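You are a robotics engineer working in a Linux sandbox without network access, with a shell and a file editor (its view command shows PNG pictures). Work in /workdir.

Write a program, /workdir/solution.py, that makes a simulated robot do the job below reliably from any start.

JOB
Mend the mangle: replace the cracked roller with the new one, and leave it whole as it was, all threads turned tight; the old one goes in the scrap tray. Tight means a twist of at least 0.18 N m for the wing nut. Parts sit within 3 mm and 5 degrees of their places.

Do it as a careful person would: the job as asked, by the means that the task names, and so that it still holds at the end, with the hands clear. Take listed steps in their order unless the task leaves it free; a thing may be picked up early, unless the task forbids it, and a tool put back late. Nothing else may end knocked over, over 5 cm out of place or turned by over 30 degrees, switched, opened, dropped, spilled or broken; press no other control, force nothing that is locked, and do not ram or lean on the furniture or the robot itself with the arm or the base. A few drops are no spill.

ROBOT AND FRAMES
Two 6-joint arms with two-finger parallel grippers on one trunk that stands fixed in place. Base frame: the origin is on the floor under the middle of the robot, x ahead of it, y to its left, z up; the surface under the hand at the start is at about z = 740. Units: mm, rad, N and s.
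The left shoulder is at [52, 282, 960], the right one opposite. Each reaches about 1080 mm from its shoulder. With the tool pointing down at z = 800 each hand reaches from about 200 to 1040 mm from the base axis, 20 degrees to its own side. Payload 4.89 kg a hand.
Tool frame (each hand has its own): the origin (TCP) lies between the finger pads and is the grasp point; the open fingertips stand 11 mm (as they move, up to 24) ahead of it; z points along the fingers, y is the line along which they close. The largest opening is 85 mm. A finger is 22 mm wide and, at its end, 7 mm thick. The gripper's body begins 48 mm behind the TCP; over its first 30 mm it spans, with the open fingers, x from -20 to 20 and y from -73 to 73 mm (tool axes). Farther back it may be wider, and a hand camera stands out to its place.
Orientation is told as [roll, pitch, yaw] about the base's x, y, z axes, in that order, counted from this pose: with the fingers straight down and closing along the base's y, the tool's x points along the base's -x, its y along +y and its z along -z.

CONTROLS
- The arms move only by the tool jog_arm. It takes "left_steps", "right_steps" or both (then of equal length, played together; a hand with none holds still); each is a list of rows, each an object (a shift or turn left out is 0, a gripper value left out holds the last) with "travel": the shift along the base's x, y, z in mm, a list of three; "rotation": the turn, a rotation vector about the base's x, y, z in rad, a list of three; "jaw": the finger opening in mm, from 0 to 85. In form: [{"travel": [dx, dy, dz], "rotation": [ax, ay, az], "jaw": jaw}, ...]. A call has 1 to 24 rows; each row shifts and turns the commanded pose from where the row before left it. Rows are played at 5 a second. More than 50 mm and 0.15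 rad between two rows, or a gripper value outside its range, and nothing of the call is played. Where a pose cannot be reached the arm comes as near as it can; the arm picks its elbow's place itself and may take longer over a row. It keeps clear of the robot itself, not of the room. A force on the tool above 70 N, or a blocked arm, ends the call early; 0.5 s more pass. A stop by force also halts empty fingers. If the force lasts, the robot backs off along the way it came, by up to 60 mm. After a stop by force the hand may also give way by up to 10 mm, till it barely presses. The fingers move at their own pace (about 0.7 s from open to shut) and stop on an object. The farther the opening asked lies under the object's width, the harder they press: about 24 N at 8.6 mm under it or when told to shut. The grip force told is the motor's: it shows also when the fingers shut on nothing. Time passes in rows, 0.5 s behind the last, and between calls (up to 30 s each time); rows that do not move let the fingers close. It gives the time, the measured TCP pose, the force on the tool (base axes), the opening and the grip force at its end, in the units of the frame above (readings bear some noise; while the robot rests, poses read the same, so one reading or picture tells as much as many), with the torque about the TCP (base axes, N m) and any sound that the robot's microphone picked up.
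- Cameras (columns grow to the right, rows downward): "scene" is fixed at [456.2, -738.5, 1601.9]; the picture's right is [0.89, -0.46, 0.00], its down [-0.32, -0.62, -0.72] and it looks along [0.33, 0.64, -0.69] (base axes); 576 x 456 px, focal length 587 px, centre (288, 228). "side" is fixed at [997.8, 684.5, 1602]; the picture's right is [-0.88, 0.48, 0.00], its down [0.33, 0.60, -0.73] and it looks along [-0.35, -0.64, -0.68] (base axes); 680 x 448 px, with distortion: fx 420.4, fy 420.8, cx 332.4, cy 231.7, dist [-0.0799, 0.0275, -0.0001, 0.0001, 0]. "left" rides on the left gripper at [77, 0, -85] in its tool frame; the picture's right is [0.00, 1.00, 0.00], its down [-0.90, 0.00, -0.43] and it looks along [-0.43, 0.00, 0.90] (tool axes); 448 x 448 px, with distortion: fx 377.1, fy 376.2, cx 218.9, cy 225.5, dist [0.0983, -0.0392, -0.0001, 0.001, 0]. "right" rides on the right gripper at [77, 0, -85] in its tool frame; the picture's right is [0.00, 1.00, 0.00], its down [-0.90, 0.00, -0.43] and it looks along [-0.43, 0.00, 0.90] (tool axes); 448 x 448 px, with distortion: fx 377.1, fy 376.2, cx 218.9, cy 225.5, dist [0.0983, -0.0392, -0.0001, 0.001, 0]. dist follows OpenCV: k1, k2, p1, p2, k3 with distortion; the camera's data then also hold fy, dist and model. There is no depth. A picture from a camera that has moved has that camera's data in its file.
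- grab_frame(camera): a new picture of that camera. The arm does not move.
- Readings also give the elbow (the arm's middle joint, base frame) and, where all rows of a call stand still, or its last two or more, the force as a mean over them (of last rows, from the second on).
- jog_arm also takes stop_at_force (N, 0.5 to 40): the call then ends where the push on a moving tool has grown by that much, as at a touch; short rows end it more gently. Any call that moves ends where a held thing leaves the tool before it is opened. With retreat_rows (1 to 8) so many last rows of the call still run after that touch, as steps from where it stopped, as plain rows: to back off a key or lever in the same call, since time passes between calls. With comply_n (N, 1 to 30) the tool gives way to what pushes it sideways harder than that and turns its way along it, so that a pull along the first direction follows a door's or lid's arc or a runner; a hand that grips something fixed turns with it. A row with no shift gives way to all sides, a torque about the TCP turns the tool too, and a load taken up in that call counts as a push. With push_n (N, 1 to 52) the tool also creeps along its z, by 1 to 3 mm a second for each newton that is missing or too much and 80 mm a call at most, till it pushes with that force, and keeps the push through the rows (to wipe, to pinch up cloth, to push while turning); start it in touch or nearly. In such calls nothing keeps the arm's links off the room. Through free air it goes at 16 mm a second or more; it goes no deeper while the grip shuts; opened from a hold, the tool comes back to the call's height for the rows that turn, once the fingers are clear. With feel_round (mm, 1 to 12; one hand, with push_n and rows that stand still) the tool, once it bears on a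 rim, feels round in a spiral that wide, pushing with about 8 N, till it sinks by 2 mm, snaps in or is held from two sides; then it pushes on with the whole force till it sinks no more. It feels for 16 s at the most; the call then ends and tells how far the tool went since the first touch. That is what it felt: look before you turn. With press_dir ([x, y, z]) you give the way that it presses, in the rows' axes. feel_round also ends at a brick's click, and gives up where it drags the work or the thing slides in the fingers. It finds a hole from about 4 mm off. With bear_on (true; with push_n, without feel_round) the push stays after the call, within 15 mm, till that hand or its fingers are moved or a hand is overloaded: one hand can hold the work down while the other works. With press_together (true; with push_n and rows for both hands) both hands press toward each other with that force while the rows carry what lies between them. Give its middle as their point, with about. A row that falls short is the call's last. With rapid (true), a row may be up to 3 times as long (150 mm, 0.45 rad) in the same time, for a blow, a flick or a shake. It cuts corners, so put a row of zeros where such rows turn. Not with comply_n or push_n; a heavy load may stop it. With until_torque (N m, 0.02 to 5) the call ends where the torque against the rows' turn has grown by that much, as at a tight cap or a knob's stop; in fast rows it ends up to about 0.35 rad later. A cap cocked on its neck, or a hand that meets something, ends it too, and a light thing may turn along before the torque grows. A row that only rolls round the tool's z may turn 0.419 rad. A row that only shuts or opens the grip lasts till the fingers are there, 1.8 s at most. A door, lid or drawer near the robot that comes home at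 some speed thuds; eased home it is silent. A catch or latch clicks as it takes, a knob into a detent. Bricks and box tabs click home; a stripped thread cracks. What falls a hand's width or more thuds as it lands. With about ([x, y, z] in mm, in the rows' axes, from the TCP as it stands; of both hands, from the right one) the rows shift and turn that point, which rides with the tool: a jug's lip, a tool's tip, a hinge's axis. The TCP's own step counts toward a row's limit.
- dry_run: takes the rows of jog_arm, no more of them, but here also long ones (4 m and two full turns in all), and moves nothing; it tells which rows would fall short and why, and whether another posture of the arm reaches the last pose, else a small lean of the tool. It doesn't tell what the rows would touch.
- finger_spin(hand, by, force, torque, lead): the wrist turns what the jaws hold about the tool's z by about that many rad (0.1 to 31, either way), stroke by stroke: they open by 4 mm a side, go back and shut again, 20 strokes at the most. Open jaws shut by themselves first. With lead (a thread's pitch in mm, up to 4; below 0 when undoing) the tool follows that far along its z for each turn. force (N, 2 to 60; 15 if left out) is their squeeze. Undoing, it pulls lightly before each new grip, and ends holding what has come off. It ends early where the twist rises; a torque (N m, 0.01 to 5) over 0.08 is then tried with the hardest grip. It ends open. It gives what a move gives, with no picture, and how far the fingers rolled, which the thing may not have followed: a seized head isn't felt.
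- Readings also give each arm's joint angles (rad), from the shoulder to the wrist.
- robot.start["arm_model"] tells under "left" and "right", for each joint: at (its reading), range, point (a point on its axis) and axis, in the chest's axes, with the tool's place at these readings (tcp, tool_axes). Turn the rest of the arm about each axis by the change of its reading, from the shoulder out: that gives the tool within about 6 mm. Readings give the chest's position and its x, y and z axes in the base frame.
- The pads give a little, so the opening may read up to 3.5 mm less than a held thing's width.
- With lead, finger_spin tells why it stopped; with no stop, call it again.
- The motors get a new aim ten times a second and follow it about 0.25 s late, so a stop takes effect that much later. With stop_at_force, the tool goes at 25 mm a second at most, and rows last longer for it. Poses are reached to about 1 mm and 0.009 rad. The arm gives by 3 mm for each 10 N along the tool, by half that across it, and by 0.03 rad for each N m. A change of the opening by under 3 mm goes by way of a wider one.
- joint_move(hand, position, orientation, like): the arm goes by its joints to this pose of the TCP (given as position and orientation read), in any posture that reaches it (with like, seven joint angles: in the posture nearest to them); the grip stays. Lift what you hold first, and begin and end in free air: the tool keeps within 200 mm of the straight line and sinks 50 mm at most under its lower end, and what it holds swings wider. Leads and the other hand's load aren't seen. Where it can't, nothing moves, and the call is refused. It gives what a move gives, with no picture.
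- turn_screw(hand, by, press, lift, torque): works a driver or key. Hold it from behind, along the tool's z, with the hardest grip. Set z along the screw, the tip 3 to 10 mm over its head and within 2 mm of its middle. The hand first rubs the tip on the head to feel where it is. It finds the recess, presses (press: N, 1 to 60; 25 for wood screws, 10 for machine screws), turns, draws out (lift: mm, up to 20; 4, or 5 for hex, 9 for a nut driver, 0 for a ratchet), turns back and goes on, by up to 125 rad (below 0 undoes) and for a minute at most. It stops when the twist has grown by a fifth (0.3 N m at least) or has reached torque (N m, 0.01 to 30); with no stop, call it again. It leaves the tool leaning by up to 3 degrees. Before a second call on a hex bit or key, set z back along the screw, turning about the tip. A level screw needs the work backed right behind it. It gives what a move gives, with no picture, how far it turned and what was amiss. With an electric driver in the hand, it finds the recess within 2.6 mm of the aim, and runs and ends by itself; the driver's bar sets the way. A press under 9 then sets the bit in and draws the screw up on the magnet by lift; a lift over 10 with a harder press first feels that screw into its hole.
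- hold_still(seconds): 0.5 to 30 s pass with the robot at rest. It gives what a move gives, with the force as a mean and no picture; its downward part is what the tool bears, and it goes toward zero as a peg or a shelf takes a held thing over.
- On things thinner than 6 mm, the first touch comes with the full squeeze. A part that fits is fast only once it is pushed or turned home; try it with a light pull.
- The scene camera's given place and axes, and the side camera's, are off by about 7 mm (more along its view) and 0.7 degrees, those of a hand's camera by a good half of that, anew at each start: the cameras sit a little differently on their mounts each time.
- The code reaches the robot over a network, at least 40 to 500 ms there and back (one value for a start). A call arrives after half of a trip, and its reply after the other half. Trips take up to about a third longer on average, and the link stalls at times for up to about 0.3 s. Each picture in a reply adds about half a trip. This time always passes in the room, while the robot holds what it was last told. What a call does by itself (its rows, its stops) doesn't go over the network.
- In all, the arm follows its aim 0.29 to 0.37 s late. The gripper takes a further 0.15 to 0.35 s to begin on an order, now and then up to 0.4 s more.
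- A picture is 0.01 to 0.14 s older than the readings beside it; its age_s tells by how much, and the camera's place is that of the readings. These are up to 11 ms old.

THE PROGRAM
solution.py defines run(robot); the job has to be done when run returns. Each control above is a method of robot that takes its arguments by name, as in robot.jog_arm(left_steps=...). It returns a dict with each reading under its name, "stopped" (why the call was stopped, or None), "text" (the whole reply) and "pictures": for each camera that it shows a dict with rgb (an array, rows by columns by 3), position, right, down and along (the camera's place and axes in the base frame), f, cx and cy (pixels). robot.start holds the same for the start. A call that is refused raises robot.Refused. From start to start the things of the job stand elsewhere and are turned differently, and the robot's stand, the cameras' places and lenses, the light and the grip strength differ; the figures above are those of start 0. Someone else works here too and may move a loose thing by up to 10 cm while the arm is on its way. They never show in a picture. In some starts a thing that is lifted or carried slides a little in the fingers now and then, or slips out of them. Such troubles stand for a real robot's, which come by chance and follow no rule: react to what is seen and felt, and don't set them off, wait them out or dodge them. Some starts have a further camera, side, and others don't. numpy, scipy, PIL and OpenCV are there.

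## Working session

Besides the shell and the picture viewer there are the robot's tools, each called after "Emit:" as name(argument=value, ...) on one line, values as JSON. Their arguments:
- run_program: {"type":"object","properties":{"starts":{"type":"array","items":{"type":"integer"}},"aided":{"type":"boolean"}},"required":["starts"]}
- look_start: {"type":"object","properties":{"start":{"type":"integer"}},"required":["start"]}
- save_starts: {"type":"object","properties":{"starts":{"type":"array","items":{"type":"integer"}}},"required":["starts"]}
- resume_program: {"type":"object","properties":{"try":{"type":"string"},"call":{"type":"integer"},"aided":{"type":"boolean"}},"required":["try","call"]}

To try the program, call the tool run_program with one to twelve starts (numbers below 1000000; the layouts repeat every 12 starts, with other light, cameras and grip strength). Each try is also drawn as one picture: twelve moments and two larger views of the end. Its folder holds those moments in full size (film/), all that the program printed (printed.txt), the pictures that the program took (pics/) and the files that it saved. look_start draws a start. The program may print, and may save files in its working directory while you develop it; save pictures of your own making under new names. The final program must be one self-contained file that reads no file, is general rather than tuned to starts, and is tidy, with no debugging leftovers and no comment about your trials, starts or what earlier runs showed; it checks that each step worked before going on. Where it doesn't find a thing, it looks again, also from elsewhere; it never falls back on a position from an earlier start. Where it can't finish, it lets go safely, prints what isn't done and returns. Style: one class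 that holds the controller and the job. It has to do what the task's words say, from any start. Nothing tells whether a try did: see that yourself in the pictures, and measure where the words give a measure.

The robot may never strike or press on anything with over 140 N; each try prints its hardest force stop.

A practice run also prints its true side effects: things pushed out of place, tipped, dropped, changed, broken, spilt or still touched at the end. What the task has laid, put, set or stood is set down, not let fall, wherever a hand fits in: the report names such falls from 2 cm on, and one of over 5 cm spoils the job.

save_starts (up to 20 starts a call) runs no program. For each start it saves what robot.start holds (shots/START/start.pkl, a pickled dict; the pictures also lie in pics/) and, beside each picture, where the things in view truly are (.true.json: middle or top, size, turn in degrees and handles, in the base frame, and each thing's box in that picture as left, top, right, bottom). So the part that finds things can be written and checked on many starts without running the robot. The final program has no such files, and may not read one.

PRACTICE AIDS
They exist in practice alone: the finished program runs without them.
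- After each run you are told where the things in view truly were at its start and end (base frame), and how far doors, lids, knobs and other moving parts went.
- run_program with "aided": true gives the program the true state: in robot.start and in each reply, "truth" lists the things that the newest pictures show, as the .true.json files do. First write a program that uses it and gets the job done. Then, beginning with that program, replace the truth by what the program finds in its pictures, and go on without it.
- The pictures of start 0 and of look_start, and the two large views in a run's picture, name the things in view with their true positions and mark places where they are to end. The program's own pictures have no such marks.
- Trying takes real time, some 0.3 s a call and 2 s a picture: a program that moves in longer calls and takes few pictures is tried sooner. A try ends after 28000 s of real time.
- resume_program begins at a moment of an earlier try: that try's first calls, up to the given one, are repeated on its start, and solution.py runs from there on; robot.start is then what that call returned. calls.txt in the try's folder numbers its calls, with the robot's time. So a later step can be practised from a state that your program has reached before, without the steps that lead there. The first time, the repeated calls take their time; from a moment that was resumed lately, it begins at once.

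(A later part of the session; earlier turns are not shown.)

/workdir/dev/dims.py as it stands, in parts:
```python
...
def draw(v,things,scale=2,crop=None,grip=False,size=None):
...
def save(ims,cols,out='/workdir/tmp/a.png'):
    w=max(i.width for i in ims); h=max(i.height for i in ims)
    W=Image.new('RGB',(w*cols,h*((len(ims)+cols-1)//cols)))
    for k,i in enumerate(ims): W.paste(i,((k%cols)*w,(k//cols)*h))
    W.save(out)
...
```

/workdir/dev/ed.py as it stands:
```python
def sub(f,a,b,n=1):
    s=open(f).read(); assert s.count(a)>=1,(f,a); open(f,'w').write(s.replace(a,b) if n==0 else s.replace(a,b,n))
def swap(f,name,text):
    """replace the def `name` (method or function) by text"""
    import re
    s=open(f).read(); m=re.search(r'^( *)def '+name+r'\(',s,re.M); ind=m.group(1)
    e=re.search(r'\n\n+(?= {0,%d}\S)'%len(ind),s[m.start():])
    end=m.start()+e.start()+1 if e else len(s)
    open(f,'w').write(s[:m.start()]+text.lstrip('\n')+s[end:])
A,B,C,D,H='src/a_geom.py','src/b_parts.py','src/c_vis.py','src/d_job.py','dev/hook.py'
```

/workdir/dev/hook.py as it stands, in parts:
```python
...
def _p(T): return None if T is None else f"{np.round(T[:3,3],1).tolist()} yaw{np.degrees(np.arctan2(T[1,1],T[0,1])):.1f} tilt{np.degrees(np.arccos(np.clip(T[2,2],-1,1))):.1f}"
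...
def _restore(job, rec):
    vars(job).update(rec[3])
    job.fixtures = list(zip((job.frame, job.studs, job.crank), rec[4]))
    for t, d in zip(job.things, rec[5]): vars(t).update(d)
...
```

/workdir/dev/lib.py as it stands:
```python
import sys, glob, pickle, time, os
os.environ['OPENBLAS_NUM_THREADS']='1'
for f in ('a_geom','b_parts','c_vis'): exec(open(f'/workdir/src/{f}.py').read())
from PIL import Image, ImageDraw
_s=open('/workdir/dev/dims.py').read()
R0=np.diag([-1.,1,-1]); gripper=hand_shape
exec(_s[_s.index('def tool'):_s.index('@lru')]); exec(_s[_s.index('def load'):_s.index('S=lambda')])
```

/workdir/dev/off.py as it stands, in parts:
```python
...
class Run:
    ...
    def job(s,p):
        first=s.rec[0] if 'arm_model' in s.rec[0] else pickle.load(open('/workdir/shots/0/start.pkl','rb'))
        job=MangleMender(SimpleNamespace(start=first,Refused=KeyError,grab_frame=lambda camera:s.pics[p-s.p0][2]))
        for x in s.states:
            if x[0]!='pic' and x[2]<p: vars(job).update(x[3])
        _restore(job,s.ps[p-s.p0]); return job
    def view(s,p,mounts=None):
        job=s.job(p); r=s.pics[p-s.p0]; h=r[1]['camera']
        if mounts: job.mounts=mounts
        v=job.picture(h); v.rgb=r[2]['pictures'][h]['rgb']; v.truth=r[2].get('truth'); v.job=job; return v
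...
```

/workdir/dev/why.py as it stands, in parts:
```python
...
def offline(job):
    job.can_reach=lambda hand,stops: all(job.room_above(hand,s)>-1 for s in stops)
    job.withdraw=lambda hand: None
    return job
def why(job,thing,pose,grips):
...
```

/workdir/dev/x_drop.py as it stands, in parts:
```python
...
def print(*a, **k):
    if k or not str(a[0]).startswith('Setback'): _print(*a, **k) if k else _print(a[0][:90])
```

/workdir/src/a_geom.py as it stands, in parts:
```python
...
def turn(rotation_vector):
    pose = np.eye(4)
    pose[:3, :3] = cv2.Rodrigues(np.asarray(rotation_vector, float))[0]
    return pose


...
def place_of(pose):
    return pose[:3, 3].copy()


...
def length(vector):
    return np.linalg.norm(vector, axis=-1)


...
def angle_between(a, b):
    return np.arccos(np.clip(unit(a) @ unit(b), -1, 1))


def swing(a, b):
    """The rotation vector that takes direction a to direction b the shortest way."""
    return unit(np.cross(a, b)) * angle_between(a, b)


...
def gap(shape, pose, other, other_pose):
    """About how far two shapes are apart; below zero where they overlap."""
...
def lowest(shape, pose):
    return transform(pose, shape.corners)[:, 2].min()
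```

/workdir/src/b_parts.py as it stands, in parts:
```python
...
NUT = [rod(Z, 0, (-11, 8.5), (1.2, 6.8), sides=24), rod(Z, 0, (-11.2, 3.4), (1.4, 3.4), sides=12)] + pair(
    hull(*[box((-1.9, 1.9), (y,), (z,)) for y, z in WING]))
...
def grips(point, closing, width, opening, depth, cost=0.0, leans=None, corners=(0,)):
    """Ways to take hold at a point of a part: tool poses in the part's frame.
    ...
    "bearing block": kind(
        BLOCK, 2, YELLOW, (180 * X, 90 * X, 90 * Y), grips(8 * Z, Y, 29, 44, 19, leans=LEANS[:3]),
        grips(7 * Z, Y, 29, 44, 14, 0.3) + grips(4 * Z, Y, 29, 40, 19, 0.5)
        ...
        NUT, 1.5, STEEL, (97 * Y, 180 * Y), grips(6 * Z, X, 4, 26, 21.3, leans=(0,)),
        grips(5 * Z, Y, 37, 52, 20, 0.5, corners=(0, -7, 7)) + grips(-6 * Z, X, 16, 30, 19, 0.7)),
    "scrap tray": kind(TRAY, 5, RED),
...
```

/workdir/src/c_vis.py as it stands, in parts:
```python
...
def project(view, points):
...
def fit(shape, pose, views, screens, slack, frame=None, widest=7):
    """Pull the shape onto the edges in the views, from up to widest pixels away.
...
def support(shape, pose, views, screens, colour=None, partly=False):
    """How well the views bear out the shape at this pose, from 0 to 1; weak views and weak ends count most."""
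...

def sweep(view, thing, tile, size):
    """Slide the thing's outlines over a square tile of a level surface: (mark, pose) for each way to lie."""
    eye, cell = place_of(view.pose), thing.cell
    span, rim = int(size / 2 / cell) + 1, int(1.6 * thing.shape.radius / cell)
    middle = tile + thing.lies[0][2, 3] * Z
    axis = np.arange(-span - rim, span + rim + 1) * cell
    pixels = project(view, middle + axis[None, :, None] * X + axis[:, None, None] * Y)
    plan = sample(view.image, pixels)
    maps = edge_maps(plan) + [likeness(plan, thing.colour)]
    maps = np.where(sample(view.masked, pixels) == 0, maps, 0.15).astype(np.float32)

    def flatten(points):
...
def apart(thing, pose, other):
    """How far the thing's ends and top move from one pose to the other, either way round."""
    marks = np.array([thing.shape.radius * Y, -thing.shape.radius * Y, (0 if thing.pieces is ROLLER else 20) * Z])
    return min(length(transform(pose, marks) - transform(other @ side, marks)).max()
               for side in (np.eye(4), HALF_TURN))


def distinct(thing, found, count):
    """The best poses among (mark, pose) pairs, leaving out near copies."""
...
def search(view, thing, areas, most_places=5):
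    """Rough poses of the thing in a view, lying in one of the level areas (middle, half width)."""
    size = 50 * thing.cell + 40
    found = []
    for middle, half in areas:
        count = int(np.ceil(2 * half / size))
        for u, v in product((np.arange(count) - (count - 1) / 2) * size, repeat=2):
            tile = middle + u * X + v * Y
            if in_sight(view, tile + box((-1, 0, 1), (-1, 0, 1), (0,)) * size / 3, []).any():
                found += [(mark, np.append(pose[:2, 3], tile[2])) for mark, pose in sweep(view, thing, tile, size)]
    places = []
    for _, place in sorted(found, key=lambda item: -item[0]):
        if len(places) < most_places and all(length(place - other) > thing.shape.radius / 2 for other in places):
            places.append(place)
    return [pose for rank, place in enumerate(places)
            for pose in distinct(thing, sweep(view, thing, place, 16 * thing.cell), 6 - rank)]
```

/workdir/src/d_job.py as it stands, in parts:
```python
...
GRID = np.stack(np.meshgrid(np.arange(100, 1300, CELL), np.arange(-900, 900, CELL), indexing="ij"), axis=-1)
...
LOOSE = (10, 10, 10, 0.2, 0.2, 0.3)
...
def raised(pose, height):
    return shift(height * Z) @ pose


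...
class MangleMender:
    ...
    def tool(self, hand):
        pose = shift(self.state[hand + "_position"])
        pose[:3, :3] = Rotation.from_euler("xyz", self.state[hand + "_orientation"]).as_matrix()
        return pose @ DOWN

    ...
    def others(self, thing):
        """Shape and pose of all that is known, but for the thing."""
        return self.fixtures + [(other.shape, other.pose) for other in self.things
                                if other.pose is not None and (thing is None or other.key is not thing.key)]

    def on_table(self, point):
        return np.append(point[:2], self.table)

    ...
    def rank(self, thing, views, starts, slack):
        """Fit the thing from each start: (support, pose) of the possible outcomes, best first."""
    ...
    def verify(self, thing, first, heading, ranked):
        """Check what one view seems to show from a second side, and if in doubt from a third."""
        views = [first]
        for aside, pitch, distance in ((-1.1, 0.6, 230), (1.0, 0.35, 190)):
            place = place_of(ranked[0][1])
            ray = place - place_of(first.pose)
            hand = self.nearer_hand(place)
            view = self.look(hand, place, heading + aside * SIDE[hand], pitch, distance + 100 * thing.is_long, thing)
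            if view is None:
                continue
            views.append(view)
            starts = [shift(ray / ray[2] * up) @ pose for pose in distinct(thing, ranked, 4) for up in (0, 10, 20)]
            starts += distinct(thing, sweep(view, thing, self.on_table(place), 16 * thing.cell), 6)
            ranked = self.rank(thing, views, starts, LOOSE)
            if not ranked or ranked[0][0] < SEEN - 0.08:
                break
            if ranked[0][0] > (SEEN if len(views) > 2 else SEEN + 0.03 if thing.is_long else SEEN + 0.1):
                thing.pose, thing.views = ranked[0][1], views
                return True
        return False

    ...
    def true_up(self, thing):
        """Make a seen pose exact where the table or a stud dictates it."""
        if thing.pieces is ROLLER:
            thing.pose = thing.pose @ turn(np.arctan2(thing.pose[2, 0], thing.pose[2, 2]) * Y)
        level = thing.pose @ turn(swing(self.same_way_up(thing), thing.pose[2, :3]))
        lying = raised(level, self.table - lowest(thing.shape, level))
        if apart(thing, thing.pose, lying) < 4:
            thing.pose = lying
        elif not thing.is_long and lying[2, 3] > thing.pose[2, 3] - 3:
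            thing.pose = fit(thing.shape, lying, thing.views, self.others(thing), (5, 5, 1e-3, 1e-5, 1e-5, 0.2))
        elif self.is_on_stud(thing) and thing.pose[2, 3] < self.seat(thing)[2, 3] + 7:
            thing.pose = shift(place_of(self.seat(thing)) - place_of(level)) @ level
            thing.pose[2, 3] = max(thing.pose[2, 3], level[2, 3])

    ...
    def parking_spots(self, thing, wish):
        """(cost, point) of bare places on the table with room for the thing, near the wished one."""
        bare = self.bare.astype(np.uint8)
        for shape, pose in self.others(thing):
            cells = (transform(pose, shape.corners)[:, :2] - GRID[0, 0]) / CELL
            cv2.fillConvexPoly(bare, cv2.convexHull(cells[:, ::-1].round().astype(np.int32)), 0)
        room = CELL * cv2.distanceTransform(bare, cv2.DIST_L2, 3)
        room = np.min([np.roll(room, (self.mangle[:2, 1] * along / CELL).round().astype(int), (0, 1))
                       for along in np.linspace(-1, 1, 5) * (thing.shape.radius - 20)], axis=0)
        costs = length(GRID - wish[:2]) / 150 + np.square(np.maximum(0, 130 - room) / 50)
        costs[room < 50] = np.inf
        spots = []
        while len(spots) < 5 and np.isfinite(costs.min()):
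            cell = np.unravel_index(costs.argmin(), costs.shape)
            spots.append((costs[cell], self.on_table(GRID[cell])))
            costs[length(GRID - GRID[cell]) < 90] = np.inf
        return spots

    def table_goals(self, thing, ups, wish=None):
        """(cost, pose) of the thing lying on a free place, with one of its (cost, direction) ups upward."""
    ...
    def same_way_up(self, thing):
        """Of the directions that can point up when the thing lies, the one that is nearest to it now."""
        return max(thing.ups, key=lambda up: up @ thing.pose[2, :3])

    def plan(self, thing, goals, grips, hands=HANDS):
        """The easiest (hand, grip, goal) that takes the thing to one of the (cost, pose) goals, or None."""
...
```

Emit:
run_program(starts=[60,61,62,63,64,65,66,67,68,69,70,71], aided=true)

```text
start 60: the program ran to its end; ended at 2095 s after 1163 calls; force stops 0; side effects: mg bridge was dropped, not set down; mg spring was dropped, not set down; mg block0 was dropped, not set down; mg block1 was dropped, not set down; picture: runs/025_start60/film.png
truly, at the start (base frame, mm): new roller middle [727.0, 363.0, 765.0], turned 6.0 degrees; bearing block middle [744.0, 112.0, 870.0], turned -90.0 degrees; bearing block middle [744.0, -112.0, 870.0], turned -90.0 degrees; leaf spring middle [744.0, 0.0, 902.0], turned -90.0 degrees; top bar middle [744.0, 0.0, 923.0], turned -90.0 degrees; wing nut middle [726.0, 112.0, 942.0], turned -90.0 degrees; wing nut middle [762.0, -112.0, 942.0], turned -90.0 degrees; cracked roller middle [744.0, 0.0, 843.0], turned -90.0 degrees; scrap top [874.0, -310.0, 744.0], turned -90.0 degrees
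truly, at the end (base frame, mm): new roller middle [745.0, 1.0, 842.0], turned -90.0 degrees; bearing block middle [744.0, 113.0, 869.0], turned -90.0 degrees; bearing block middle [745.0, -112.0, 869.0], turned 90.0 degrees; leaf spring middle [744.0, 0.0, 901.0], turned -90.0 degrees; top bar middle [743.0, -1.0, 923.0], turned -90.0 degrees; wing nut middle [726.0, 112.0, 942.0], turned -153.0 degrees; wing nut middle [762.0, -112.0, 942.0], turned -109.0 degrees; cracked roller middle [875.0, -310.0, 765.0], turned -90.0 degrees; scrap top [874.0, -310.0, 744.0], turned -90.0 degrees
truly, parts that move: mangle crank turns from 0 (shut) to 360 (open) degrees: 0 at the start, 0 to 0 on the way, 0 at the end
The mangle is mended.

start 61: the program ran to its end; ended at 1875 s after 1013 calls; force stops 0; side effects: mg block0 was dropped, not set down; mg block1 was dropped, not set down; mg spring was dropped, not set down; picture: runs/025_start61/film.png
truly, at the start (base frame, mm): new roller middle [749.0, 163.0, 761.0], turned -20.0 degrees; bearing block middle [794.0, 62.0, 870.0], turned -90.0 degrees; bearing block middle [794.0, -162.0, 870.0], turned -90.0 degrees; leaf spring middle [794.0, -50.0, 902.0], turned -90.0 degrees; top bar middle [794.0, -50.0, 923.0], turned -90.0 degrees; wing nut middle [776.0, 62.0, 942.0], turned -90.0 degrees; wing nut middle [812.0, -162.0, 942.0], turned -90.0 degrees; cracked roller middle [794.0, -50.0, 843.0], turned -90.0 degrees; scrap top [924.0, -360.0, 744.0], turned -90.0 degrees
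truly, at the end (base frame, mm): new roller middle [793.0, -50.0, 842.0], turned -90.0 degrees; bearing block middle [795.0, 61.0, 869.0], turned 90.0 degrees; bearing block middle [795.0, -162.0, 869.0], turned -90.0 degrees; leaf spring middle [794.0, -50.0, 901.0], turned -90.0 degrees; top bar middle [794.0, -49.0, 923.0], turned -90.0 degrees; wing nut middle [776.0, 62.0, 942.0], turned 40.0 degrees; wing nut middle [812.0, -162.0, 942.0], turned -117.0 degrees; cracked roller middle [925.0, -359.0, 764.0], turned -91.0 degrees; scrap top [924.0, -360.0, 744.0], turned -90.0 degrees
truly, parts that move: mangle crank turns from 0 (shut) to 360 (open) degrees: 0 at the start, 0 to 1.6 on the way, 1.6 at the end
The mangle is mended.

start 62: the program ran to its end; ended at 1596 s after 928 calls; force stops 0; side effects: none; picture: runs/025_start62/film.png
truly, at the start (base frame, mm): new roller middle [718.0, 373.0, 761.0], turned 105.0 degrees; bearing block middle [794.0, 162.0, 870.0], turned -90.0 degrees; bearing block middle [794.0, -62.0, 870.0], turned -90.0 degrees; leaf spring middle [794.0, 50.0, 902.0], turned -90.0 degrees; top bar middle [794.0, 50.0, 923.0], turned -90.0 degrees; wing nut middle [776.0, 162.0, 942.0], turned -90.0 degrees; wing nut middle [812.0, -62.0, 942.0], turned -90.0 degrees; cracked roller middle [794.0, 50.0, 843.0], turned -90.0 degrees; scrap top [924.0, -260.0, 744.0], turned -90.0 degrees
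truly, at the end (base frame, mm): new roller middle [794.0, 50.0, 843.0], turned 90.0 degrees; bearing block middle [717.0, 209.0, 757.0], turned -70.0 degrees; bearing block middle [559.0, -220.0, 759.0], turned -90.0 degrees; leaf spring middle [640.0, 50.0, 753.0], turned -90.0 degrees; top bar middle [533.0, 46.0, 748.0], turned -91.0 degrees; wing nut middle [550.0, 420.0, 751.0], turned 90.0 degrees; wing nut middle [691.0, -227.0, 751.0], turned -82.0 degrees; cracked roller middle [945.0, -288.0, 765.0], turned -81.0 degrees; scrap top [949.0, -288.0, 744.0], turned -81.0 degrees
truly, parts that move: mangle crank turns from 0 (shut) to 360 (open) degrees: 0 at the start, 0 to 0 on the way, 0 at the end
Stopped: the bearing block would not go where it should. Not done: fit the bearing block;

start 63: the program ran to its end; ended at 1464 s after 785 calls; force stops 0; side effects: none; picture: runs/025_start63/film.png
truly, at the start (base frame, mm): new roller middle [1000.0, 303.0, 765.0], turned -24.0 degrees; bearing block middle [794.0, 62.0, 870.0], turned -90.0 degrees; bearing block middle [794.0, -162.0, 870.0], turned -90.0 degrees; leaf spring middle [794.0, -50.0, 902.0], turned -90.0 degrees; top bar middle [794.0, -50.0, 923.0], turned -90.0 degrees; wing nut middle [776.0, 62.0, 942.0], turned -90.0 degrees; wing nut middle [812.0, -162.0, 942.0], turned -90.0 degrees; cracked roller middle [794.0, -50.0, 843.0], turned -90.0 degrees; scrap top [924.0, -360.0, 744.0], turned -90.0 degrees
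truly, at the end (base frame, mm): new roller middle [794.0, -51.0, 842.0], turned -90.0 degrees; bearing block middle [795.0, 62.0, 869.0], turned -90.0 degrees; bearing block middle [795.0, -163.0, 869.0], turned -90.0 degrees; leaf spring middle [794.0, -52.0, 901.0], turned -90.0 degrees; top bar middle [795.0, -50.0, 923.0], turned -90.0 degrees; wing nut middle [776.0, 62.0, 942.0], turned 39.0 degrees; wing nut middle [812.0, -162.0, 942.0], turned -113.0 degrees; cracked roller middle [954.0, -365.0, 765.0], turned -90.0 degrees; scrap top [962.0, -364.0, 744.0], turned -91.0 degrees
truly, parts that move: mangle crank turns from 0 (shut) to 360 (open) degrees: 0 at the start, 0 to 0 on the way, 0 at the end
The mangle is mended.

start 64: the program ran to its end; ended at 2125 s after 1024 calls; force stops 0; side effects: none; picture: runs/025_start64/film.png
truly, at the start (base frame, mm): new roller middle [941.0, 333.0, 761.0], turned -80.0 degrees; bearing block middle [744.0, 62.0, 870.0], turned -90.0 degrees; bearing block middle [744.0, -162.0, 870.0], turned -90.0 degrees; leaf spring middle [744.0, -50.0, 902.0], turned -90.0 degrees; top bar middle [744.0, -50.0, 923.0], turned -90.0 degrees; wing nut middle [726.0, 62.0, 942.0], turned -90.0 degrees; wing nut middle [762.0, -162.0, 942.0], turned -90.0 degrees; cracked roller middle [744.0, -50.0, 843.0], turned -90.0 degrees; scrap top [874.0, -360.0, 744.0], turned -90.0 degrees
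truly, at the end (base frame, mm): new roller middle [745.0, -49.0, 842.0], turned -90.0 degrees; bearing block middle [744.0, -163.0, 869.0], turned -90.0 degrees; leaf spring middle [744.0, -50.0, 901.0], turned -90.0 degrees; top bar middle [744.0, -49.0, 923.0], turned -90.0 degrees; wing nut middle [726.0, 62.0, 942.0], turned 36.0 degrees; wing nut middle [762.0, -162.0, 942.0], turned 64.0 degrees; cracked roller middle [873.0, -359.0, 765.0], turned -90.0 degrees; scrap top [874.0, -360.0, 744.0], turned -90.0 degrees
truly, parts that move: mangle crank turns from 0 (shut) to 360 (open) degrees: 0 at the start, 0 to 0 on the way, 0 at the end
The mangle is mended.

start 65: the program ran to its end; ended at 2610 s after 1348 calls; force stops 0; side effects: mg worn was dropped, not set down; mg spring was dropped, not set down; mg bridge was dropped, not set down; mg block1 was dropped, not set down; picture: runs/025_start65/film.png
truly, at the start (base frame, mm): new roller middle [850.0, 205.0, 761.0], turned -111.0 degrees; bearing block middle [694.0, 262.0, 870.0], turned -90.0 degrees; bearing block middle [694.0, 38.0, 870.0], turned -90.0 degrees; leaf spring middle [694.0, 150.0, 902.0], turned -90.0 degrees; top bar middle [694.0, 150.0, 923.0], turned -90.0 degrees; wing nut middle [676.0, 262.0, 942.0], turned -90.0 degrees; wing nut middle [712.0, 38.0, 942.0], turned -90.0 degrees; cracked roller middle [694.0, 150.0, 843.0], turned -90.0 degrees; scrap top [824.0, -160.0, 744.0], turned -90.0 degrees
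truly, at the end (base frame, mm): new roller middle [693.0, 150.0, 843.0], turned -90.0 degrees; bearing block middle [694.0, 262.0, 870.0], turned -90.0 degrees; bearing block middle [695.0, 37.0, 870.0], turned -90.0 degrees; leaf spring middle [694.0, 148.0, 902.0], turned -90.0 degrees; top bar middle [695.0, 149.0, 923.0], turned 90.0 degrees; wing nut middle [676.0, 262.0, 942.0], turned 32.0 degrees; wing nut middle [712.0, 38.0, 942.0], turned -101.0 degrees; cracked roller middle [822.0, -153.0, 765.0], turned -90.0 degrees; scrap top [824.0, -152.0, 744.0], turned -90.0 degrees
truly, parts that move: mangle crank turns from 0 (shut) to 360 (open) degrees: 0 at the start, -0.3 to 0 on the way, -0.3 at the end
The mangle is mended.

start 66: the program ran to its end; ended at 1799 s after 936 calls; force stops 0; side effects: none; picture: runs/025_start66/film.png
truly, at the start (base frame, mm): new roller middle [724.0, 155.0, 761.0], turned 35.0 degrees; bearing block middle [794.0, 62.0, 870.0], turned -90.0 degrees; bearing block middle [794.0, -162.0, 870.0], turned -90.0 degrees; leaf spring middle [794.0, -50.0, 902.0], turned -90.0 degrees; top bar middle [794.0, -50.0, 923.0], turned -90.0 degrees; wing nut middle [776.0, 62.0, 942.0], turned -90.0 degrees; wing nut middle [812.0, -162.0, 942.0], turned -90.0 degrees; cracked roller middle [794.0, -50.0, 843.0], turned -90.0 degrees; scrap top [924.0, -360.0, 744.0], turned -90.0 degrees
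truly, at the end (base frame, mm): new roller middle [794.0, -50.0, 842.0], turned 90.0 degrees; bearing block middle [795.0, 62.0, 869.0], turned -90.0 degrees; bearing block middle [795.0, -162.0, 869.0], turned -90.0 degrees; leaf spring middle [794.0, -51.0, 901.0], turned -90.0 degrees; top bar middle [794.0, -50.0, 923.0], turned -90.0 degrees; wing nut middle [776.0, 62.0, 942.0], turned 38.0 degrees; wing nut middle [812.0, -162.0, 942.0], turned -118.0 degrees; cracked roller middle [915.0, -399.0, 765.0], turned -87.0 degrees; scrap top [918.0, -397.0, 744.0], turned -87.0 degrees
truly, parts that move: mangle crank turns from 0 (shut) to 360 (open) degrees: 0 at the start, 0 to 0 on the way, 0 at the end
The mangle is mended.

start 67: the program ran to its end; ended at 2062 s after 1095 calls; force stops 0; side effects: none; picture: runs/025_start67/film.png
truly, at the start (base frame, mm): new roller middle [754.0, 267.0, 761.0], turned 60.0 degrees; bearing block middle [594.0, 262.0, 870.0], turned -90.0 degrees; bearing block middle [594.0, 38.0, 870.0], turned -90.0 degrees; leaf spring middle [594.0, 150.0, 902.0], turned -90.0 degrees; top bar middle [594.0, 150.0, 923.0], turned -90.0 degrees; wing nut middle [576.0, 262.0, 942.0], turned -90.0 degrees; wing nut middle [612.0, 38.0, 942.0], turned -90.0 degrees; cracked roller middle [594.0, 150.0, 843.0], turned -90.0 degrees; scrap top [724.0, -160.0, 744.0], turned -90.0 degrees
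truly, at the end (base frame, mm): new roller middle [593.0, 150.0, 842.0], turned 90.0 degrees; bearing block middle [594.0, 38.0, 869.0], turned 90.0 degrees; top bar middle [594.0, 151.0, 923.0], turned -90.0 degrees; wing nut middle [576.0, 262.0, 942.0], turned 55.0 degrees; wing nut middle [612.0, 38.0, 942.0], turned -99.0 degrees; cracked roller middle [730.0, -161.0, 765.0], turned -90.0 degrees; scrap top [724.0, -160.0, 744.0], turned -90.0 degrees
truly, parts that move: mangle crank turns from 0 (shut) to 360 (open) degrees: 0 at the start, 0 to 0 on the way, 0 at the end
The mangle is mended.

start 68: the program ran to its end; ended at 1625 s after 828 calls; force stops 0; side effects: none; picture: runs/025_start68/film.png
truly, at the start (base frame, mm): new roller middle [692.0, 486.0, 761.0], turned -32.0 degrees; bearing block middle [694.0, 262.0, 870.0], turned -90.0 degrees; bearing block middle [694.0, 38.0, 870.0], turned -90.0 degrees; leaf spring middle [694.0, 150.0, 902.0], turned -90.0 degrees; top bar middle [694.0, 150.0, 923.0], turned -90.0 degrees; wing nut middle [676.0, 262.0, 942.0], turned -90.0 degrees; wing nut middle [712.0, 38.0, 942.0], turned -90.0 degrees; cracked roller middle [694.0, 150.0, 843.0], turned -90.0 degrees; scrap top [824.0, -160.0, 744.0], turned -90.0 degrees
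truly, at the end (base frame, mm): new roller middle [693.0, 149.0, 842.0], turned -90.0 degrees; bearing block middle [694.0, 262.0, 869.0], turned -91.0 degrees; bearing block middle [695.0, 38.0, 869.0], turned -90.0 degrees; top bar middle [694.0, 150.0, 923.0], turned -90.0 degrees; wing nut middle [676.0, 262.0, 942.0], turned 52.0 degrees; wing nut middle [712.0, 38.0, 942.0], turned -100.0 degrees; cracked roller middle [821.0, -160.0, 765.0], turned -90.0 degrees; scrap top [824.0, -160.0, 744.0], turned -90.0 degrees
truly, parts that move: mangle crank turns from 0 (shut) to 360 (open) degrees: 0 at the start, 0 to 0 on the way, 0 at the end
The mangle is mended.

start 69: the program ran to its end; ended at 3587 s after 1606 calls; force stops 0; side effects: mg nut0 on the floor; picture: runs/025_start69/film.png
truly, at the start (base frame, mm): new roller middle [776.0, 452.0, 764.0], turned -166.0 degrees; bearing block middle [744.0, 262.0, 870.0], turned -90.0 degrees; bearing block middle [744.0, 38.0, 870.0], turned -90.0 degrees; leaf spring middle [744.0, 150.0, 902.0], turned -90.0 degrees; top bar middle [744.0, 150.0, 923.0], turned -90.0 degrees; wing nut middle [726.0, 262.0, 942.0], turned -90.0 degrees; wing nut middle [762.0, 38.0, 942.0], turned -90.0 degrees; cracked roller middle [744.0, 150.0, 843.0], turned -90.0 degrees; scrap top [874.0, -160.0, 744.0], turned -90.0 degrees
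truly, at the end (base frame, mm): new roller middle [744.0, 151.0, 843.0], turned -90.0 degrees; bearing block middle [744.0, 262.0, 870.0], turned -90.0 degrees; bearing block middle [744.0, 37.0, 870.0], turned 90.0 degrees; leaf spring middle [745.0, 151.0, 902.0], turned -90.0 degrees; top bar middle [745.0, 150.0, 923.0], turned -90.0 degrees; wing nut middle [305.0, 728.0, 7.0], turned 128.0 degrees; wing nut middle [568.0, -231.0, 751.0], turned -90.0 degrees; cracked roller middle [870.0, -162.0, 765.0], turned -90.0 degrees; scrap top [874.0, -160.0, 744.0], turned -90.0 degrees
truly, parts that move: mangle crank turns from 0 (shut) to 360 (open) degrees: 0 at the start, 0 to 0 on the way, 0 at the end
Stopped: the wing nut was not found. Not done: screw on the wing nut; screw on the wing nu

start 70: the program ran to its end; ended at 1003 s after 479 calls; force stops 0; side effects: mg worn was dropped, not set down; picture: runs/025_start70/film.png
truly, at the start (base frame, mm): new roller middle [880.0, 469.0, 764.0], turned 0.0 degrees; bearing block middle [794.0, 262.0, 870.0], turned -90.0 degrees; bearing block middle [794.0, 38.0, 870.0], turned -90.0 degrees; leaf spring middle [794.0, 150.0, 902.0], turned -90.0 degrees; top bar middle [794.0, 150.0, 923.0], turned -90.0 degrees; wing nut middle [776.0, 262.0, 942.0], turned -90.0 degrees; wing nut middle [812.0, 38.0, 942.0], turned -90.0 degrees; cracked roller middle [794.0, 150.0, 843.0], turned -90.0 degrees; scrap top [924.0, -160.0, 744.0], turned -90.0 degrees
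truly, at the end (base frame, mm): new roller middle [880.0, 469.0, 764.0], turned 0.0 degrees; bearing block middle [599.0, 390.0, 759.0], turned -90.0 degrees; bearing block middle [591.0, -190.0, 759.0], turned -90.0 degrees; leaf spring middle [632.0, 149.0, 753.0], turned -90.0 degrees; top bar middle [509.0, 154.0, 748.0], turned -88.0 degrees; wing nut middle [620.0, 532.0, 751.0], turned 90.0 degrees; wing nut middle [627.0, -50.0, 751.0], turned 18.0 degrees; cracked roller middle [1065.0, -2.0, 761.0], turned -70.0 degrees; scrap top [934.0, -162.0, 744.0], turned -93.0 degrees
truly, parts that move: mangle crank turns from 0 (shut) to 360 (open) degrees: 0 at the start, 0 to 0 on the way, 0 at the end
Stopped: the cracked roller would not go where it should. Not done: put the cracked roller

start 71: the program ran to its end; ended at 2088 s after 939 calls; force stops 0; side effects: none; picture: runs/025_start71/film.png
truly, at the start (base frame, mm): new roller middle [817.0, 290.0, 760.0], turned 93.0 degrees; bearing block middle [744.0, 162.0, 870.0], turned -90.0 degrees; bearing block middle [744.0, -62.0, 870.0], turned -90.0 degrees; leaf spring middle [744.0, 50.0, 902.0], turned -90.0 degrees; top bar middle [744.0, 50.0, 923.0], turned -90.0 degrees; wing nut middle [726.0, 162.0, 942.0], turned -90.0 degrees; wing nut middle [762.0, -62.0, 942.0], turned -90.0 degrees; cracked roller middle [744.0, 50.0, 843.0], turned -90.0 degrees; scrap top [874.0, -260.0, 744.0], turned -90.0 degrees
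truly, at the end (base frame, mm): new roller middle [743.0, 51.0, 843.0], turned 90.0 degrees; bearing block middle [745.0, 163.0, 870.0], turned -90.0 degrees; bearing block middle [745.0, -63.0, 870.0], turned -90.0 degrees; leaf spring middle [744.0, 51.0, 902.0], turned -90.0 degrees; top bar middle [743.0, 51.0, 923.0], turned -90.0 degrees; wing nut middle [726.0, 162.0, 942.0], turned 47.0 degrees; wing nut middle [762.0, -62.0, 942.0], turned -108.0 degrees; cracked roller middle [872.0, -261.0, 765.0], turned -90.0 degrees; scrap top [874.0, -260.0, 744.0], turned -90.0 degrees
truly, parts that move: mangle crank turns from 0 (shut) to 360 (open) degrees: 0 at the start, 0 to 0 on the way, 0 at the end
The mangle is mended.
```

```bash
cd /workdir; for s in 60 61 64 65 67 70; do echo "$s: $(grep DROP runs/025_start$s/log.txt | sed 's/ *DROP [a-z]* //; s/ [0-9]* \[.*, \([0-9]*\)\.[0-9]\].*/@\1/' | tr '\n' ' ')"; done; grep -c DROP runs/025*/log.txt | cut -d: -f2 | paste -sd+ | bc; echo --62; W=150 dev/lg 025_start62 "DROP bearing" 0 26 9 | grep -v rank | tail -16; echo --69; grep "DROP wing" runs/025_start69/log.txt; grep -E "wing nut" runs/025_start69/log.txt | tail -7 | cut -c1-170; echo --70; W=150 dev/lg 025_start70 "DROP cracked" 0 12 | grep -v rank
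```

```text
60: bar@978 block@806 block@1003 roller@1039 block@1004 block@978 spring@987 nut@912 
61: nut@1039 spring@797 block@1004 block@1040 roller@1075 roller@992 block@1020 block@979 spring@886 nut@991 
64: nut@798 nut@992 spring@963 block@786 block@1004 roller@982 block@931 spring@822 bar@979 nut@965 nut@990 
65: nut@992 bar@979 spring@852 block@1000 roller@966 block@1006 block@848 spring@1040 bar@981 nut@984 
67: nut@991 nut@991 block@893 roller@1040 block@1004 block@881 bar@955 nut@991 
70: nut@990 bar@787 roller@1042 
--62
DROP bearing block 468 [750.9, 189.9, 1003.0] 0.0
SETBACK 928s c469 p73 lower_into_seat bearing block the bearing block slipped
951s c482 p76 locate bearing block [716.4, 209.6, 753.6] yaw15.0 tilt90.0 err [-0.6, 0.6, -3.4] true yaw-70.0 tilt64 sup 0.28
951s c482 p76 plan bearing block None
951s c482 p76 plan bearing block None
951s c484 p76 plan bearing block ('left', 28, '[600.0, 272.1, 775.5] yaw0.0 tilt135.0', '->', '[578.1, 290.0, 775.9] yaw90.0 tilt135.0')
951s c484 p76 plan bearing block None
951s c484 p76 plan bearing block None
951s c485 p76 plan bearing block None
951s c487 p76 plan bearing block ('left', 28, '[615.5, 299.0, 775.5] yaw120.0 tilt135.0', '->', '[578.1, 290.0, 775.9] yaw90.0 tilt135.0')
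951s c489 p76 plan bearing block ('left', 28, '[608.9, 305.5, 775.5] yaw150.0 tilt135.0', '->', '[578.1, 290.0, 775.9] yaw90.0 tilt135.0')
951s c491 p76 plan bearing block ('left', 28, '[600.0, 307.9, 775.5] yaw-180.0 tilt135.0', '->', '[578.1, 290.0, 775.9] yaw90.0 tilt135.0')
951s c493 p76 plan bearing block ('left', 28, '[721.9, 206.7, 779.5] yaw61.3 tilt172.5', '->', '[605.3, 293.1, 779.5] yaw120.0 tilt172.5')
SETBACK 960s c495 p77 confirm bearing block the bearing block is no longer where it was
--69
  DROP wing nut 137 [568.1, -230.9, 777.4] 3.9
  DROP wing nut 808 [566.8, 529.0, 1016.6] 0.3
    2334s c1034 p184 cpu320 plan wing nut None
    2360s c1037 p184 cpu333 plan wing nut ('right', 38, '[735.8, -6.7, 766.2] yaw-180.0 tilt135.3', '->', '[526.2, 431.6, 766.2] yaw162.8 tilt135.3')
  SETBACK 2366s c1039 p185 cpu333 confirm wing nut the wing nut is no longer where it was
    3073s c1367 p277 cpu476 locate wing nut [325.3, -465.1, 751.1] yaw-107.7 tilt0.0 err [-242.7, -234.1, 0.1] true yaw-90.0 tilt0 sup 0.51
    3073s c1367 p277 cpu476 plan wing nut None
    3078s c1382 p277 cpu477 plan wing nut ('right', 37, '[327.7, -465.9, 776.0] yaw72.3 tilt172.5', '->', '[560.0, 347.4, 776.0] yaw-0.0 tilt172.5')
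  SETBACK 3098s c1386 p278 cpu477 confirm wing nut the wing nut is no longer where it was
--70
DROP cracked roller 378 [866.8, -33.4, 1042.0] 0.2
SETBACK 836s c379 p57 set_down cracked roller the cracked roller slipped
852s c388 p59 locate cracked roller [1064.7, -2.6, 760.8] yaw110.7 tilt0.0 err [-0.3, -0.6, -0.2] true yaw-70.0 tilt96 sup 0.27
862s c394 p61 locate scrap tray [932.4, -163.7, 739.8] yaw87.4 tilt0.0 err [-1.6, -1.7, -12.2] true yaw-93.0 tilt0 sup 0.16
862s c394 p61 plan cracked roller None
862s c394 p61 plan cracked roller None
SETBACK 862s c394 p61 make_room cracked roller there is no way to take hold of the cracked rollerbash: bc: command not found
```

```bash
cd /workdir && cat > dev/t_fall.py <<'E'
import re,glob,numpy as np,collections
D=collections.defaultdict(list)
for f in sorted(glob.glob('/workdir/runs/02[1-9]*/log.txt')+glob.glob('/workdir/runs/03*/log.txt')):
    cur=None; last=None
    for l in open(f):
        m=re.search(r'DROP ([a-z ]+) \d+ (\[.*\])',l)
        if m: cur=(m[1],eval(m[2]),''); continue
        m=re.search(r'left the tool.*\] (\[.*?\]) op',l)
        if m: last=eval(m[1])
        m=re.search(r'SETBACK.* the ([a-z ]+) slipped',l)
        if m and not cur and last: cur=(m[1],last,'*'); last=None
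        m=re.search(r'locate ([a-z ]+) (\[.*?\])',l)
        if m and cur and m[1]==cur[0]:
            p=eval(m[2]); D[cur[0]].append((int(np.hypot(p[0]-cur[1][0],p[1]-cur[1][1])),int(cur[1][2]-p[2]),cur[2])); cur=None; last=None
for k,v in D.items(): print(k,len(v),' '.join(f'{a}/{b}{c}' for a,b,c in sorted(v,reverse=True) if b>100))
E
python dev/t_fall.py
```

```text
leaf spring 25 176/237* 123/241* 91/239* 81/225 71/222 64/184 62/239 56/277 36/172* 25/156 21/183 11/241 0/239 0/133 0/108
bearing block 64 292/245 232/265 216/285 201/225 196/233 171/245 165/252 164/247 148/224 135/282 128/139 105/217 98/122 93/233 92/222* 89/250 81/242 75/136 74/250 71/190 68/220 61/246 54/247 54/135 54/133 54/118 51/225 48/133 41/284 40/102 39/249 38/137 34/136 33/216 32/174* 31/136 26/179* 24/221 19/250 12/143 8/160 7/120
wing nut 47 642/263 567/260 244/243 237/241 200/237 125/239 121/288 108/165 102/289* 97/168 86/241 84/243 83/240 80/242 80/242 78/242 75/240 74/241 71/240 63/288 62/240 61/240 56/289 50/240 47/246 45/239 39/241 33/240 25/289 13/236 11/215 3/215 3/157 0/163 0/104 0/103
top bar 30 165/230 102/232 101/392* 96/232 84/234 75/231 66/232 66/232 58/231 51/232 47/230* 42/203 36/233 28/231 26/177 9/231 5/232 3/150 2/230 0/181
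new roller 14 335/276 322/277 215/275 125/221 55/254 44/276 21/170* 17/279 12/164* 7/231 4/229 3/251 2/178 0/122
cracked roller 16 200/281 144/269 88/229 58/264 54/196 52/260 32/219 25/262 15/220 8/200 5/106 1/233 0/101
```

```bash
cd /workdir && cat > dev/t_snap.py <<'E'
exec(open('/workdir/dev/off.py').read())
import re,glob
from multiprocessing import Pool
def one(name):
    r=Run(name); out=[]; nv=1
    for l in open(r.dir+'/log.txt'):
        m=re.search(r'rank p\d+ (\d)',l)
        if m: nv=int(m[1])
        m=re.search(r' p(\d+) cpu\d+ locate (wing nut|bearing block) (\[.*?\]).*err (\[.*?\]).*tilt(\d+) sup',l)
        if not m or nv<2 or length(np.array(eval(m[4])))>15: continue
        p=int(m[1]); V=[r.view(q) for q in range(p-nv+1,p+1)]; j=V[-1].job; t=next(x for x in j.things if x.name==m[2] and x.pose is None)
        at=np.array(eval(m[3]))
        if at[2]>800: continue
        st=[raised(q,u) for v in V[:2] for q in distinct(t,sweep(v,t,j.on_table(at),16*t.cell),6) for u in (0,8)]
        R=j.rank(t,V,st,LOOSE)
        if not R: continue
        mk,t.pose=R[0]; level=t.pose@turn(swing(j.same_way_up(t),t.pose[2,:3])); lying=raised(level,j.table-lowest(t.shape,level))
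        if apart(t,t.pose,lying)<4: continue
        f=fit(t.shape,lying,V,j.others(t),(5,5,1e-3,1e-5,1e-5,.2))
        out.append(f"{name[-2:]} p{p} {m[2][-4:]} true {m[5]} free {mk:.2f} {_p(t.pose)[-9:]} low {lowest(t.shape,t.pose)-j.table:.1f} snapped {support(t.shape,f,V,j.others(t),t.colour):.2f} dz {lying[2,3]-t.pose[2,3]:.1f} clear {min(gap(t.shape,t.pose,*o) for o in j.others(t)):.0f}")
    return out[:3]
for o in Pool(2).map(one,[d.split('/')[-1] for a in sys.argv[1:] for d in sorted(glob.glob(f'/workdir/runs/{a}_*'))]):
    for l in o: print(l)
E
OMP_NUM_THREADS=1 OPENBLAS_NUM_THREADS=1 python dev/t_snap.py 022 025
```

```text
37 p50 lock true 108 free 0.71 tilt107.4 low -1.5 snapped 0.41 dz -3.7 clear -0
37 p110  nut true 97 free 0.53  tilt91.5 low -0.7 snapped 0.44 dz -0.4 clear 60
38 p23  nut true 97 free 0.54 tilt103.3 low -0.6 snapped 0.48 dz -0.2 clear 60
38 p145  nut true 97 free 0.55 tilt102.0 low 0.6 snapped 0.51 dz -0.6 clear 60
43 p136  nut true 97 free 0.71  tilt98.1 low -1.4 snapped 0.58 dz 1.6 clear 60
46 p25  nut true 97 free 0.54  tilt97.7 low 1.3 snapped 0.40 dz -1.2 clear 60
46 p40  nut true 97 free 0.60 tilt101.9 low -0.5 snapped 0.38 dz 0.4 clear 60
46 p159  nut true 97 free 0.55  tilt93.6 low -0.1 snapped 0.47 dz -0.5 clear 60
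47 p42 lock true 69 free 0.74  tilt69.8 low -0.0 snapped 0.40 dz -0.0 clear 60
60 p82 lock true 69 free 0.40  tilt98.1 low 2.4 snapped 0.38 dz -4.9 clear 60
60 p140  nut true 97 free 0.72  tilt98.6 low 0.3 snapped 0.58 dz -0.4 clear 60
60 p151  nut true 97 free 0.70 tilt100.7 low -2.9 snapped 0.52 dz 2.4 clear 60
61 p103 lock true 69 free 0.46  tilt78.5 low 4.6 snapped 0.40 dz -5.1 clear 60
62 p76 lock true 64 free 0.41  tilt85.0 low -5.3 snapped 0.36 dz 4.5 clear 5
62 p87 lock true 64 free 0.73  tilt64.7 low -2.3 snapped 0.23 dz -0.7 clear -0
62 p91 lock true 64 free 0.37  tilt76.4 low 3.5 snapped 0.17 dz -5.2 clear 1
64 p134  nut true 97 free 0.66  tilt98.0 low -5.1 snapped 0.23 dz 5.2 clear 60
64 p138  nut true 97 free 0.71  tilt95.3 low -0.9 snapped 0.53 dz 0.6 clear 60
65 p88 lock true 69 free 0.70  tilt67.7 low -0.8 snapped 0.46 dz 0.7 clear 60
65 p193  nut true 97 free 0.60  tilt96.9 low -1.5 snapped 0.37 dz 1.5 clear 7
65 p199  nut true 97 free 0.65  tilt99.8 low -0.6 snapped 0.61 dz 0.9 clear 60
66 p129  nut true 97 free 0.57 tilt102.1 low -0.5 snapped 0.45 dz 0.1 clear 60Traceback (most recent call last):
  File "/workdir/dev/t_snap.py", line 23, in <module>
    for l in o: print(l)
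             ^
TypeError: 'NoneType' object is not iterable
```

```bash
cd /workdir && cat > tmp/p.py <<'E'
exec(open('/workdir/dev/off.py').read())
ims=[]
for name,p,n in (('025_start64',134,'wing nut'),('025_start60',151,'wing nut'),('025_start60',82,'bearing block'),('025_start62',76,'bearing block')):
    r=Run(name); V=[r.view(q) for q in (p-1,p)]; j=V[-1].job; t=next(x for x in j.things if x.name==n and x.pose is None)
    eye=place_of(V[1].pose); at=min((np.array(x['centre']) for x in V[1].truth if x['name']==n),key=lambda c:angle_between(c-eye,V[1].pose[:3,2]))
    R=j.rank(t,V,[raised(q,u) for v in V for q in distinct(t,sweep(v,t,j.on_table(at),16*t.cell),6) for u in (0,8)],LOOSE); q=R[0][1]
    print(at,_p(q),'roll',np.degrees(np.arcsin(q[2,1])).round(),R[0][0])
    for v in V:
        u,w=(project(v,at)*3).astype(int); ims.append(draw(v,[(t.shape,q)],3).crop((u-130,w-130,u+130,w+130)))
save(ims,4)
E
python tmp/p.py; W=150 dev/lg 025_start64 "p134 locate" 0 9 | grep -v rank
```

```text
[ 550. -430.  747.] [552.2, -426.7, 742.0] yaw27.0 tilt97.5 roll -12.0 0.6617684996784592
[427. 401. 747.] [427.0, 401.6, 744.4] yaw41.3 tilt100.5 roll -13.0 0.7159264063393698
[522. 260. 754.] [521.1, 256.9, 752.7] yaw-86.5 tilt97.0 roll -1.0 0.37594788978872007
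[717. 209. 757.] [717.2, 209.5, 753.4] yaw130.1 tilt74.6 roll 73.0 0.4619693095059283
1782s c860 p134 locate wing nut [550.1, -429.6, 746.7] yaw-151.6 tilt97.0 err [0.1, 0.4, -0.3] true yaw28.0 tilt97 sup 0.25
1782s c860 p134 plan wing nut None
1782s c863 p134 plan wing nut ('right', 37, '[558.0, -444.0, 763.9] yaw28.4 tilt128.0', '->', '[553.5, -420.5, 765.0] yaw60.1 tilt135.0')
1790s c865 p135 confirm wing nut [550.0, -429.2, 746.7] yaw-152.2 tilt97.0 err [0.0, 0.8, -0.3] true yaw28.0 tilt97 sup 0.68
1798s c870 p136 confirm wing nut [550.0, -429.1, 746.7] yaw-152.1 tilt97.0 err [0.0, 0.9, -0.3] true yaw28.0 tilt97 sup 0.71
stop 872 right stopped in row 2 (right hand): the held thing left the tool [] [557.0, -444.8, 763.5] op 0.0 F [0.1, -0.4, -1.2]
SETBACK 1807s c874 p136 close_in wing nut the grip on the wing nut missed
```

View /workdir/tmp/a.png

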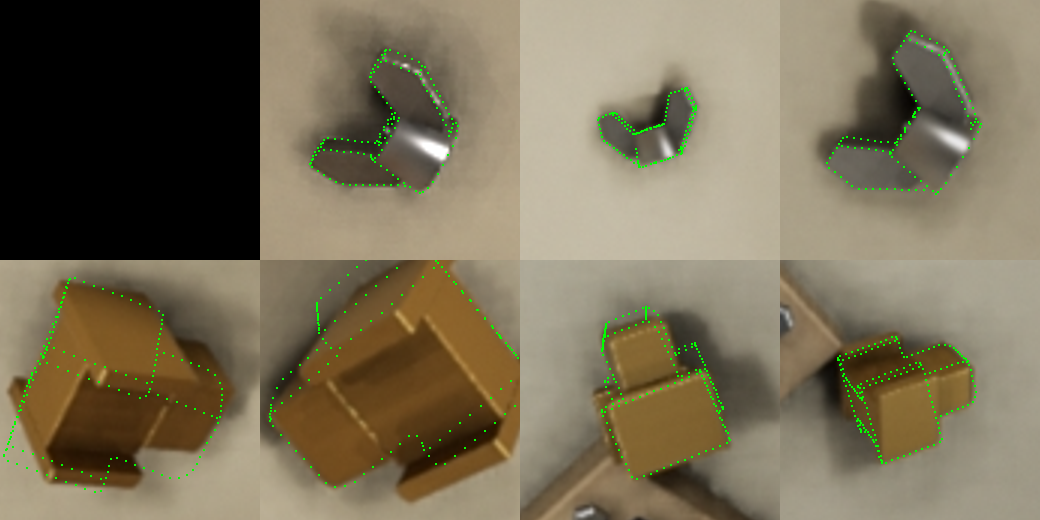

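```bash
cd /workdir && python - <<'E'
exec(open('dev/ed.py').read())
sub(B,"(180 * X, 90 * X, 90 * Y), grips","(180 * X, 90 * X, 90 * Y, 69 * Y), grips")
sub(B,'''        grips(5 * Z, Y, 37, 52, 20, 0.5, corners=(0, -7, 7)) + grips(-6 * Z, X, 16, 30, 19, 0.7)),''',
'''        grips(5 * Z, Y, 37, 52, 18.4, 0.3, corners=(0, -7, 7)) + grips(5 * Z, Y, 37, 52, 20, 0.9, corners=(0, -7, 7))
        + grips(-6 * Z, X, 16, 30, 19, 0.7)),''')
sub(D,'''        elif not thing.is_long and lying[2, 3] > thing.pose[2, 3] - 3:
            thing.pose = fit(thing.shape, lying, thing.views, self.others(thing), (5, 5, 1e-3, 1e-5, 1e-5, 0.2))
''','''        elif thing.pieces is NUT and lying[2, 3] > thing.pose[2, 3] - 3:
            thing.pose = fit(thing.shape, lying, thing.views, self.others(thing), (5, 5, 1e-3, 1e-5, 1e-5, 0.2))
''')
sub(D,'''            starts += distinct(thing, sweep(view, thing, self.on_table(place), 16 * thing.cell), 6)
''','''            starts += [pose @ turn(tip) for pose in distinct(thing, sweep(view, thing, self.on_table(place)), 6)
                       for tip in ([0 * X] if thing.is_long else [0 * X, 0.4 * X, -0.4 * X, 0.4 * Y, -0.4 * Y])]
''')
sub(C,"def sweep(view, thing, tile, size):","def sweep(view, thing, tile, size=0):")
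sub(C,"span, rim = int(size / 2 / cell) + 1,","span, rim = max(8, int(size / 2 / cell)) + 1,")
sub(C,"sweep(view, thing, place, 16 * thing.cell)","sweep(view, thing, place)")
sub(D,'''        costs = length(GRID - wish[:2]) / 150 + np.square(np.maximum(0, 130 - room) / 50)
''','''        costs = (length(GRID - wish[:2]) / 150 + np.square(np.maximum(0, 130 - room) / 50)
                 + np.maximum(0, 240 - self.headroom) / 90)
''')
E
sed -i 's/^    return out\[:3\]/    return out[:3]/; s/st=\[raised(q,u) for v in V\[:2\] for q in distinct(t,sweep(v,t,j.on_table(at),16\*t.cell),6) for u in (0,8)\]/st=[q@turn(u) for q in distinct(t,sweep(V[-1],t,j.on_table(at)),6) for u in (0*X,.4*X,-.4*X,.4*Y,-.4*Y)]/; s/(wing nut|bearing block)/(bearing block)/; s/        if apart(t,t.pose,lying)<4: continue/        if m[5] in ("0","90","180"): continue/; s/for l in o:/for l in o or []:/' dev/t_snap.py; export OMP_NUM_THREADS=1 OPENBLAS_NUM_THREADS=1; python dev/t_snap.py 022 025
cat > dev/t_park.py <<'E'
exec(open('/workdir/dev/why.py').read())
from multiprocessing import Pool
def one(s):
    r=Run(f'025_start{s}'); x=next(x for x in r.states if x[0]=='see_to'); j=offline(r.job(x[2]+1)); _restore(j,x); out=[]
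    for t in (j.nuts[::-1]+[j.bar,j.spring]+j.blocks[::-1]):
        h,g,t.pose=j.plan(t,j.table_goals(t,[(0,Z)]),t.fitting_grips); out.append(f'{t.name[-3:]} {h[0]}{t.pose[:2,3].astype(int)}')
    return f"{s} {j.mangle[:2,3].round()} "+' '.join(out)
print('\n'.join(Pool(2).map(one,range(60,72))))
E
python dev/t_park.py
```

```text
37 p50 lock true 108 free 0.71 tilt108.7 low -1.4 snapped 0.41 dz -4.1 clear 0
47 p42 lock true 69 free 0.78  tilt68.4 low 0.1 snapped 0.79 dz -0.2 clear 60
60 p82 lock true 69 free 0.86  tilt67.9 low -0.6 snapped 0.83 dz 0.6 clear 60
61 p103 lock true 69 free 0.75  tilt69.1 low -0.3 snapped 0.75 dz 0.2 clear 60
62 p76 lock true 64 free 0.38  tilt91.1 low 3.0 snapped 0.28 dz -5.5 clear 3
62 p87 lock true 64 free 0.49  tilt66.0 low 8.5 snapped 0.24 dz -11.5 clear 5
62 p91 lock true 64 free 0.40  tilt71.4 low -1.3 snapped 0.34 dz -0.9 clear 1
65 p88 lock true 69 free 0.71  tilt65.6 low -0.6 snapped 0.67 dz 0.3 clear 60
69 p79 lock true 69 free 0.76  tilt68.4 low -0.5 snapped 0.75 dz 0.3 clear 60
71 p69 lock true 69 free 0.51  tilt68.4 low -0.6 snapped 0.49 dz 0.4 clear 60multiprocessing.pool.RemoteTraceback: 
"""
Traceback (most recent call last):
  File "/workdir/dev/t_park.py", line 6, in one
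    h,g,t.pose=j.plan(t,j.table_goals(t,[(0,Z)]),t.fitting_grips); out.append(f'{t.name[-3:]} {h[0]}{t.pose[:2,3].astype(int)}')
    ^^^^^^^^^^
TypeError: cannot unpack non-iterable NoneType object
"""

The above exception was the direct cause of the following exception:

Traceback (most recent call last):
  File "/workdir/dev/t_park.py", line 8, in <module>
    print('\n'.join(Pool(2).map(one,range(60,72))))
                    ~~~~~~~~~~~^^^^^^^^^^^^^^^^^^
TypeError: cannot unpack non-iterable NoneType object
```

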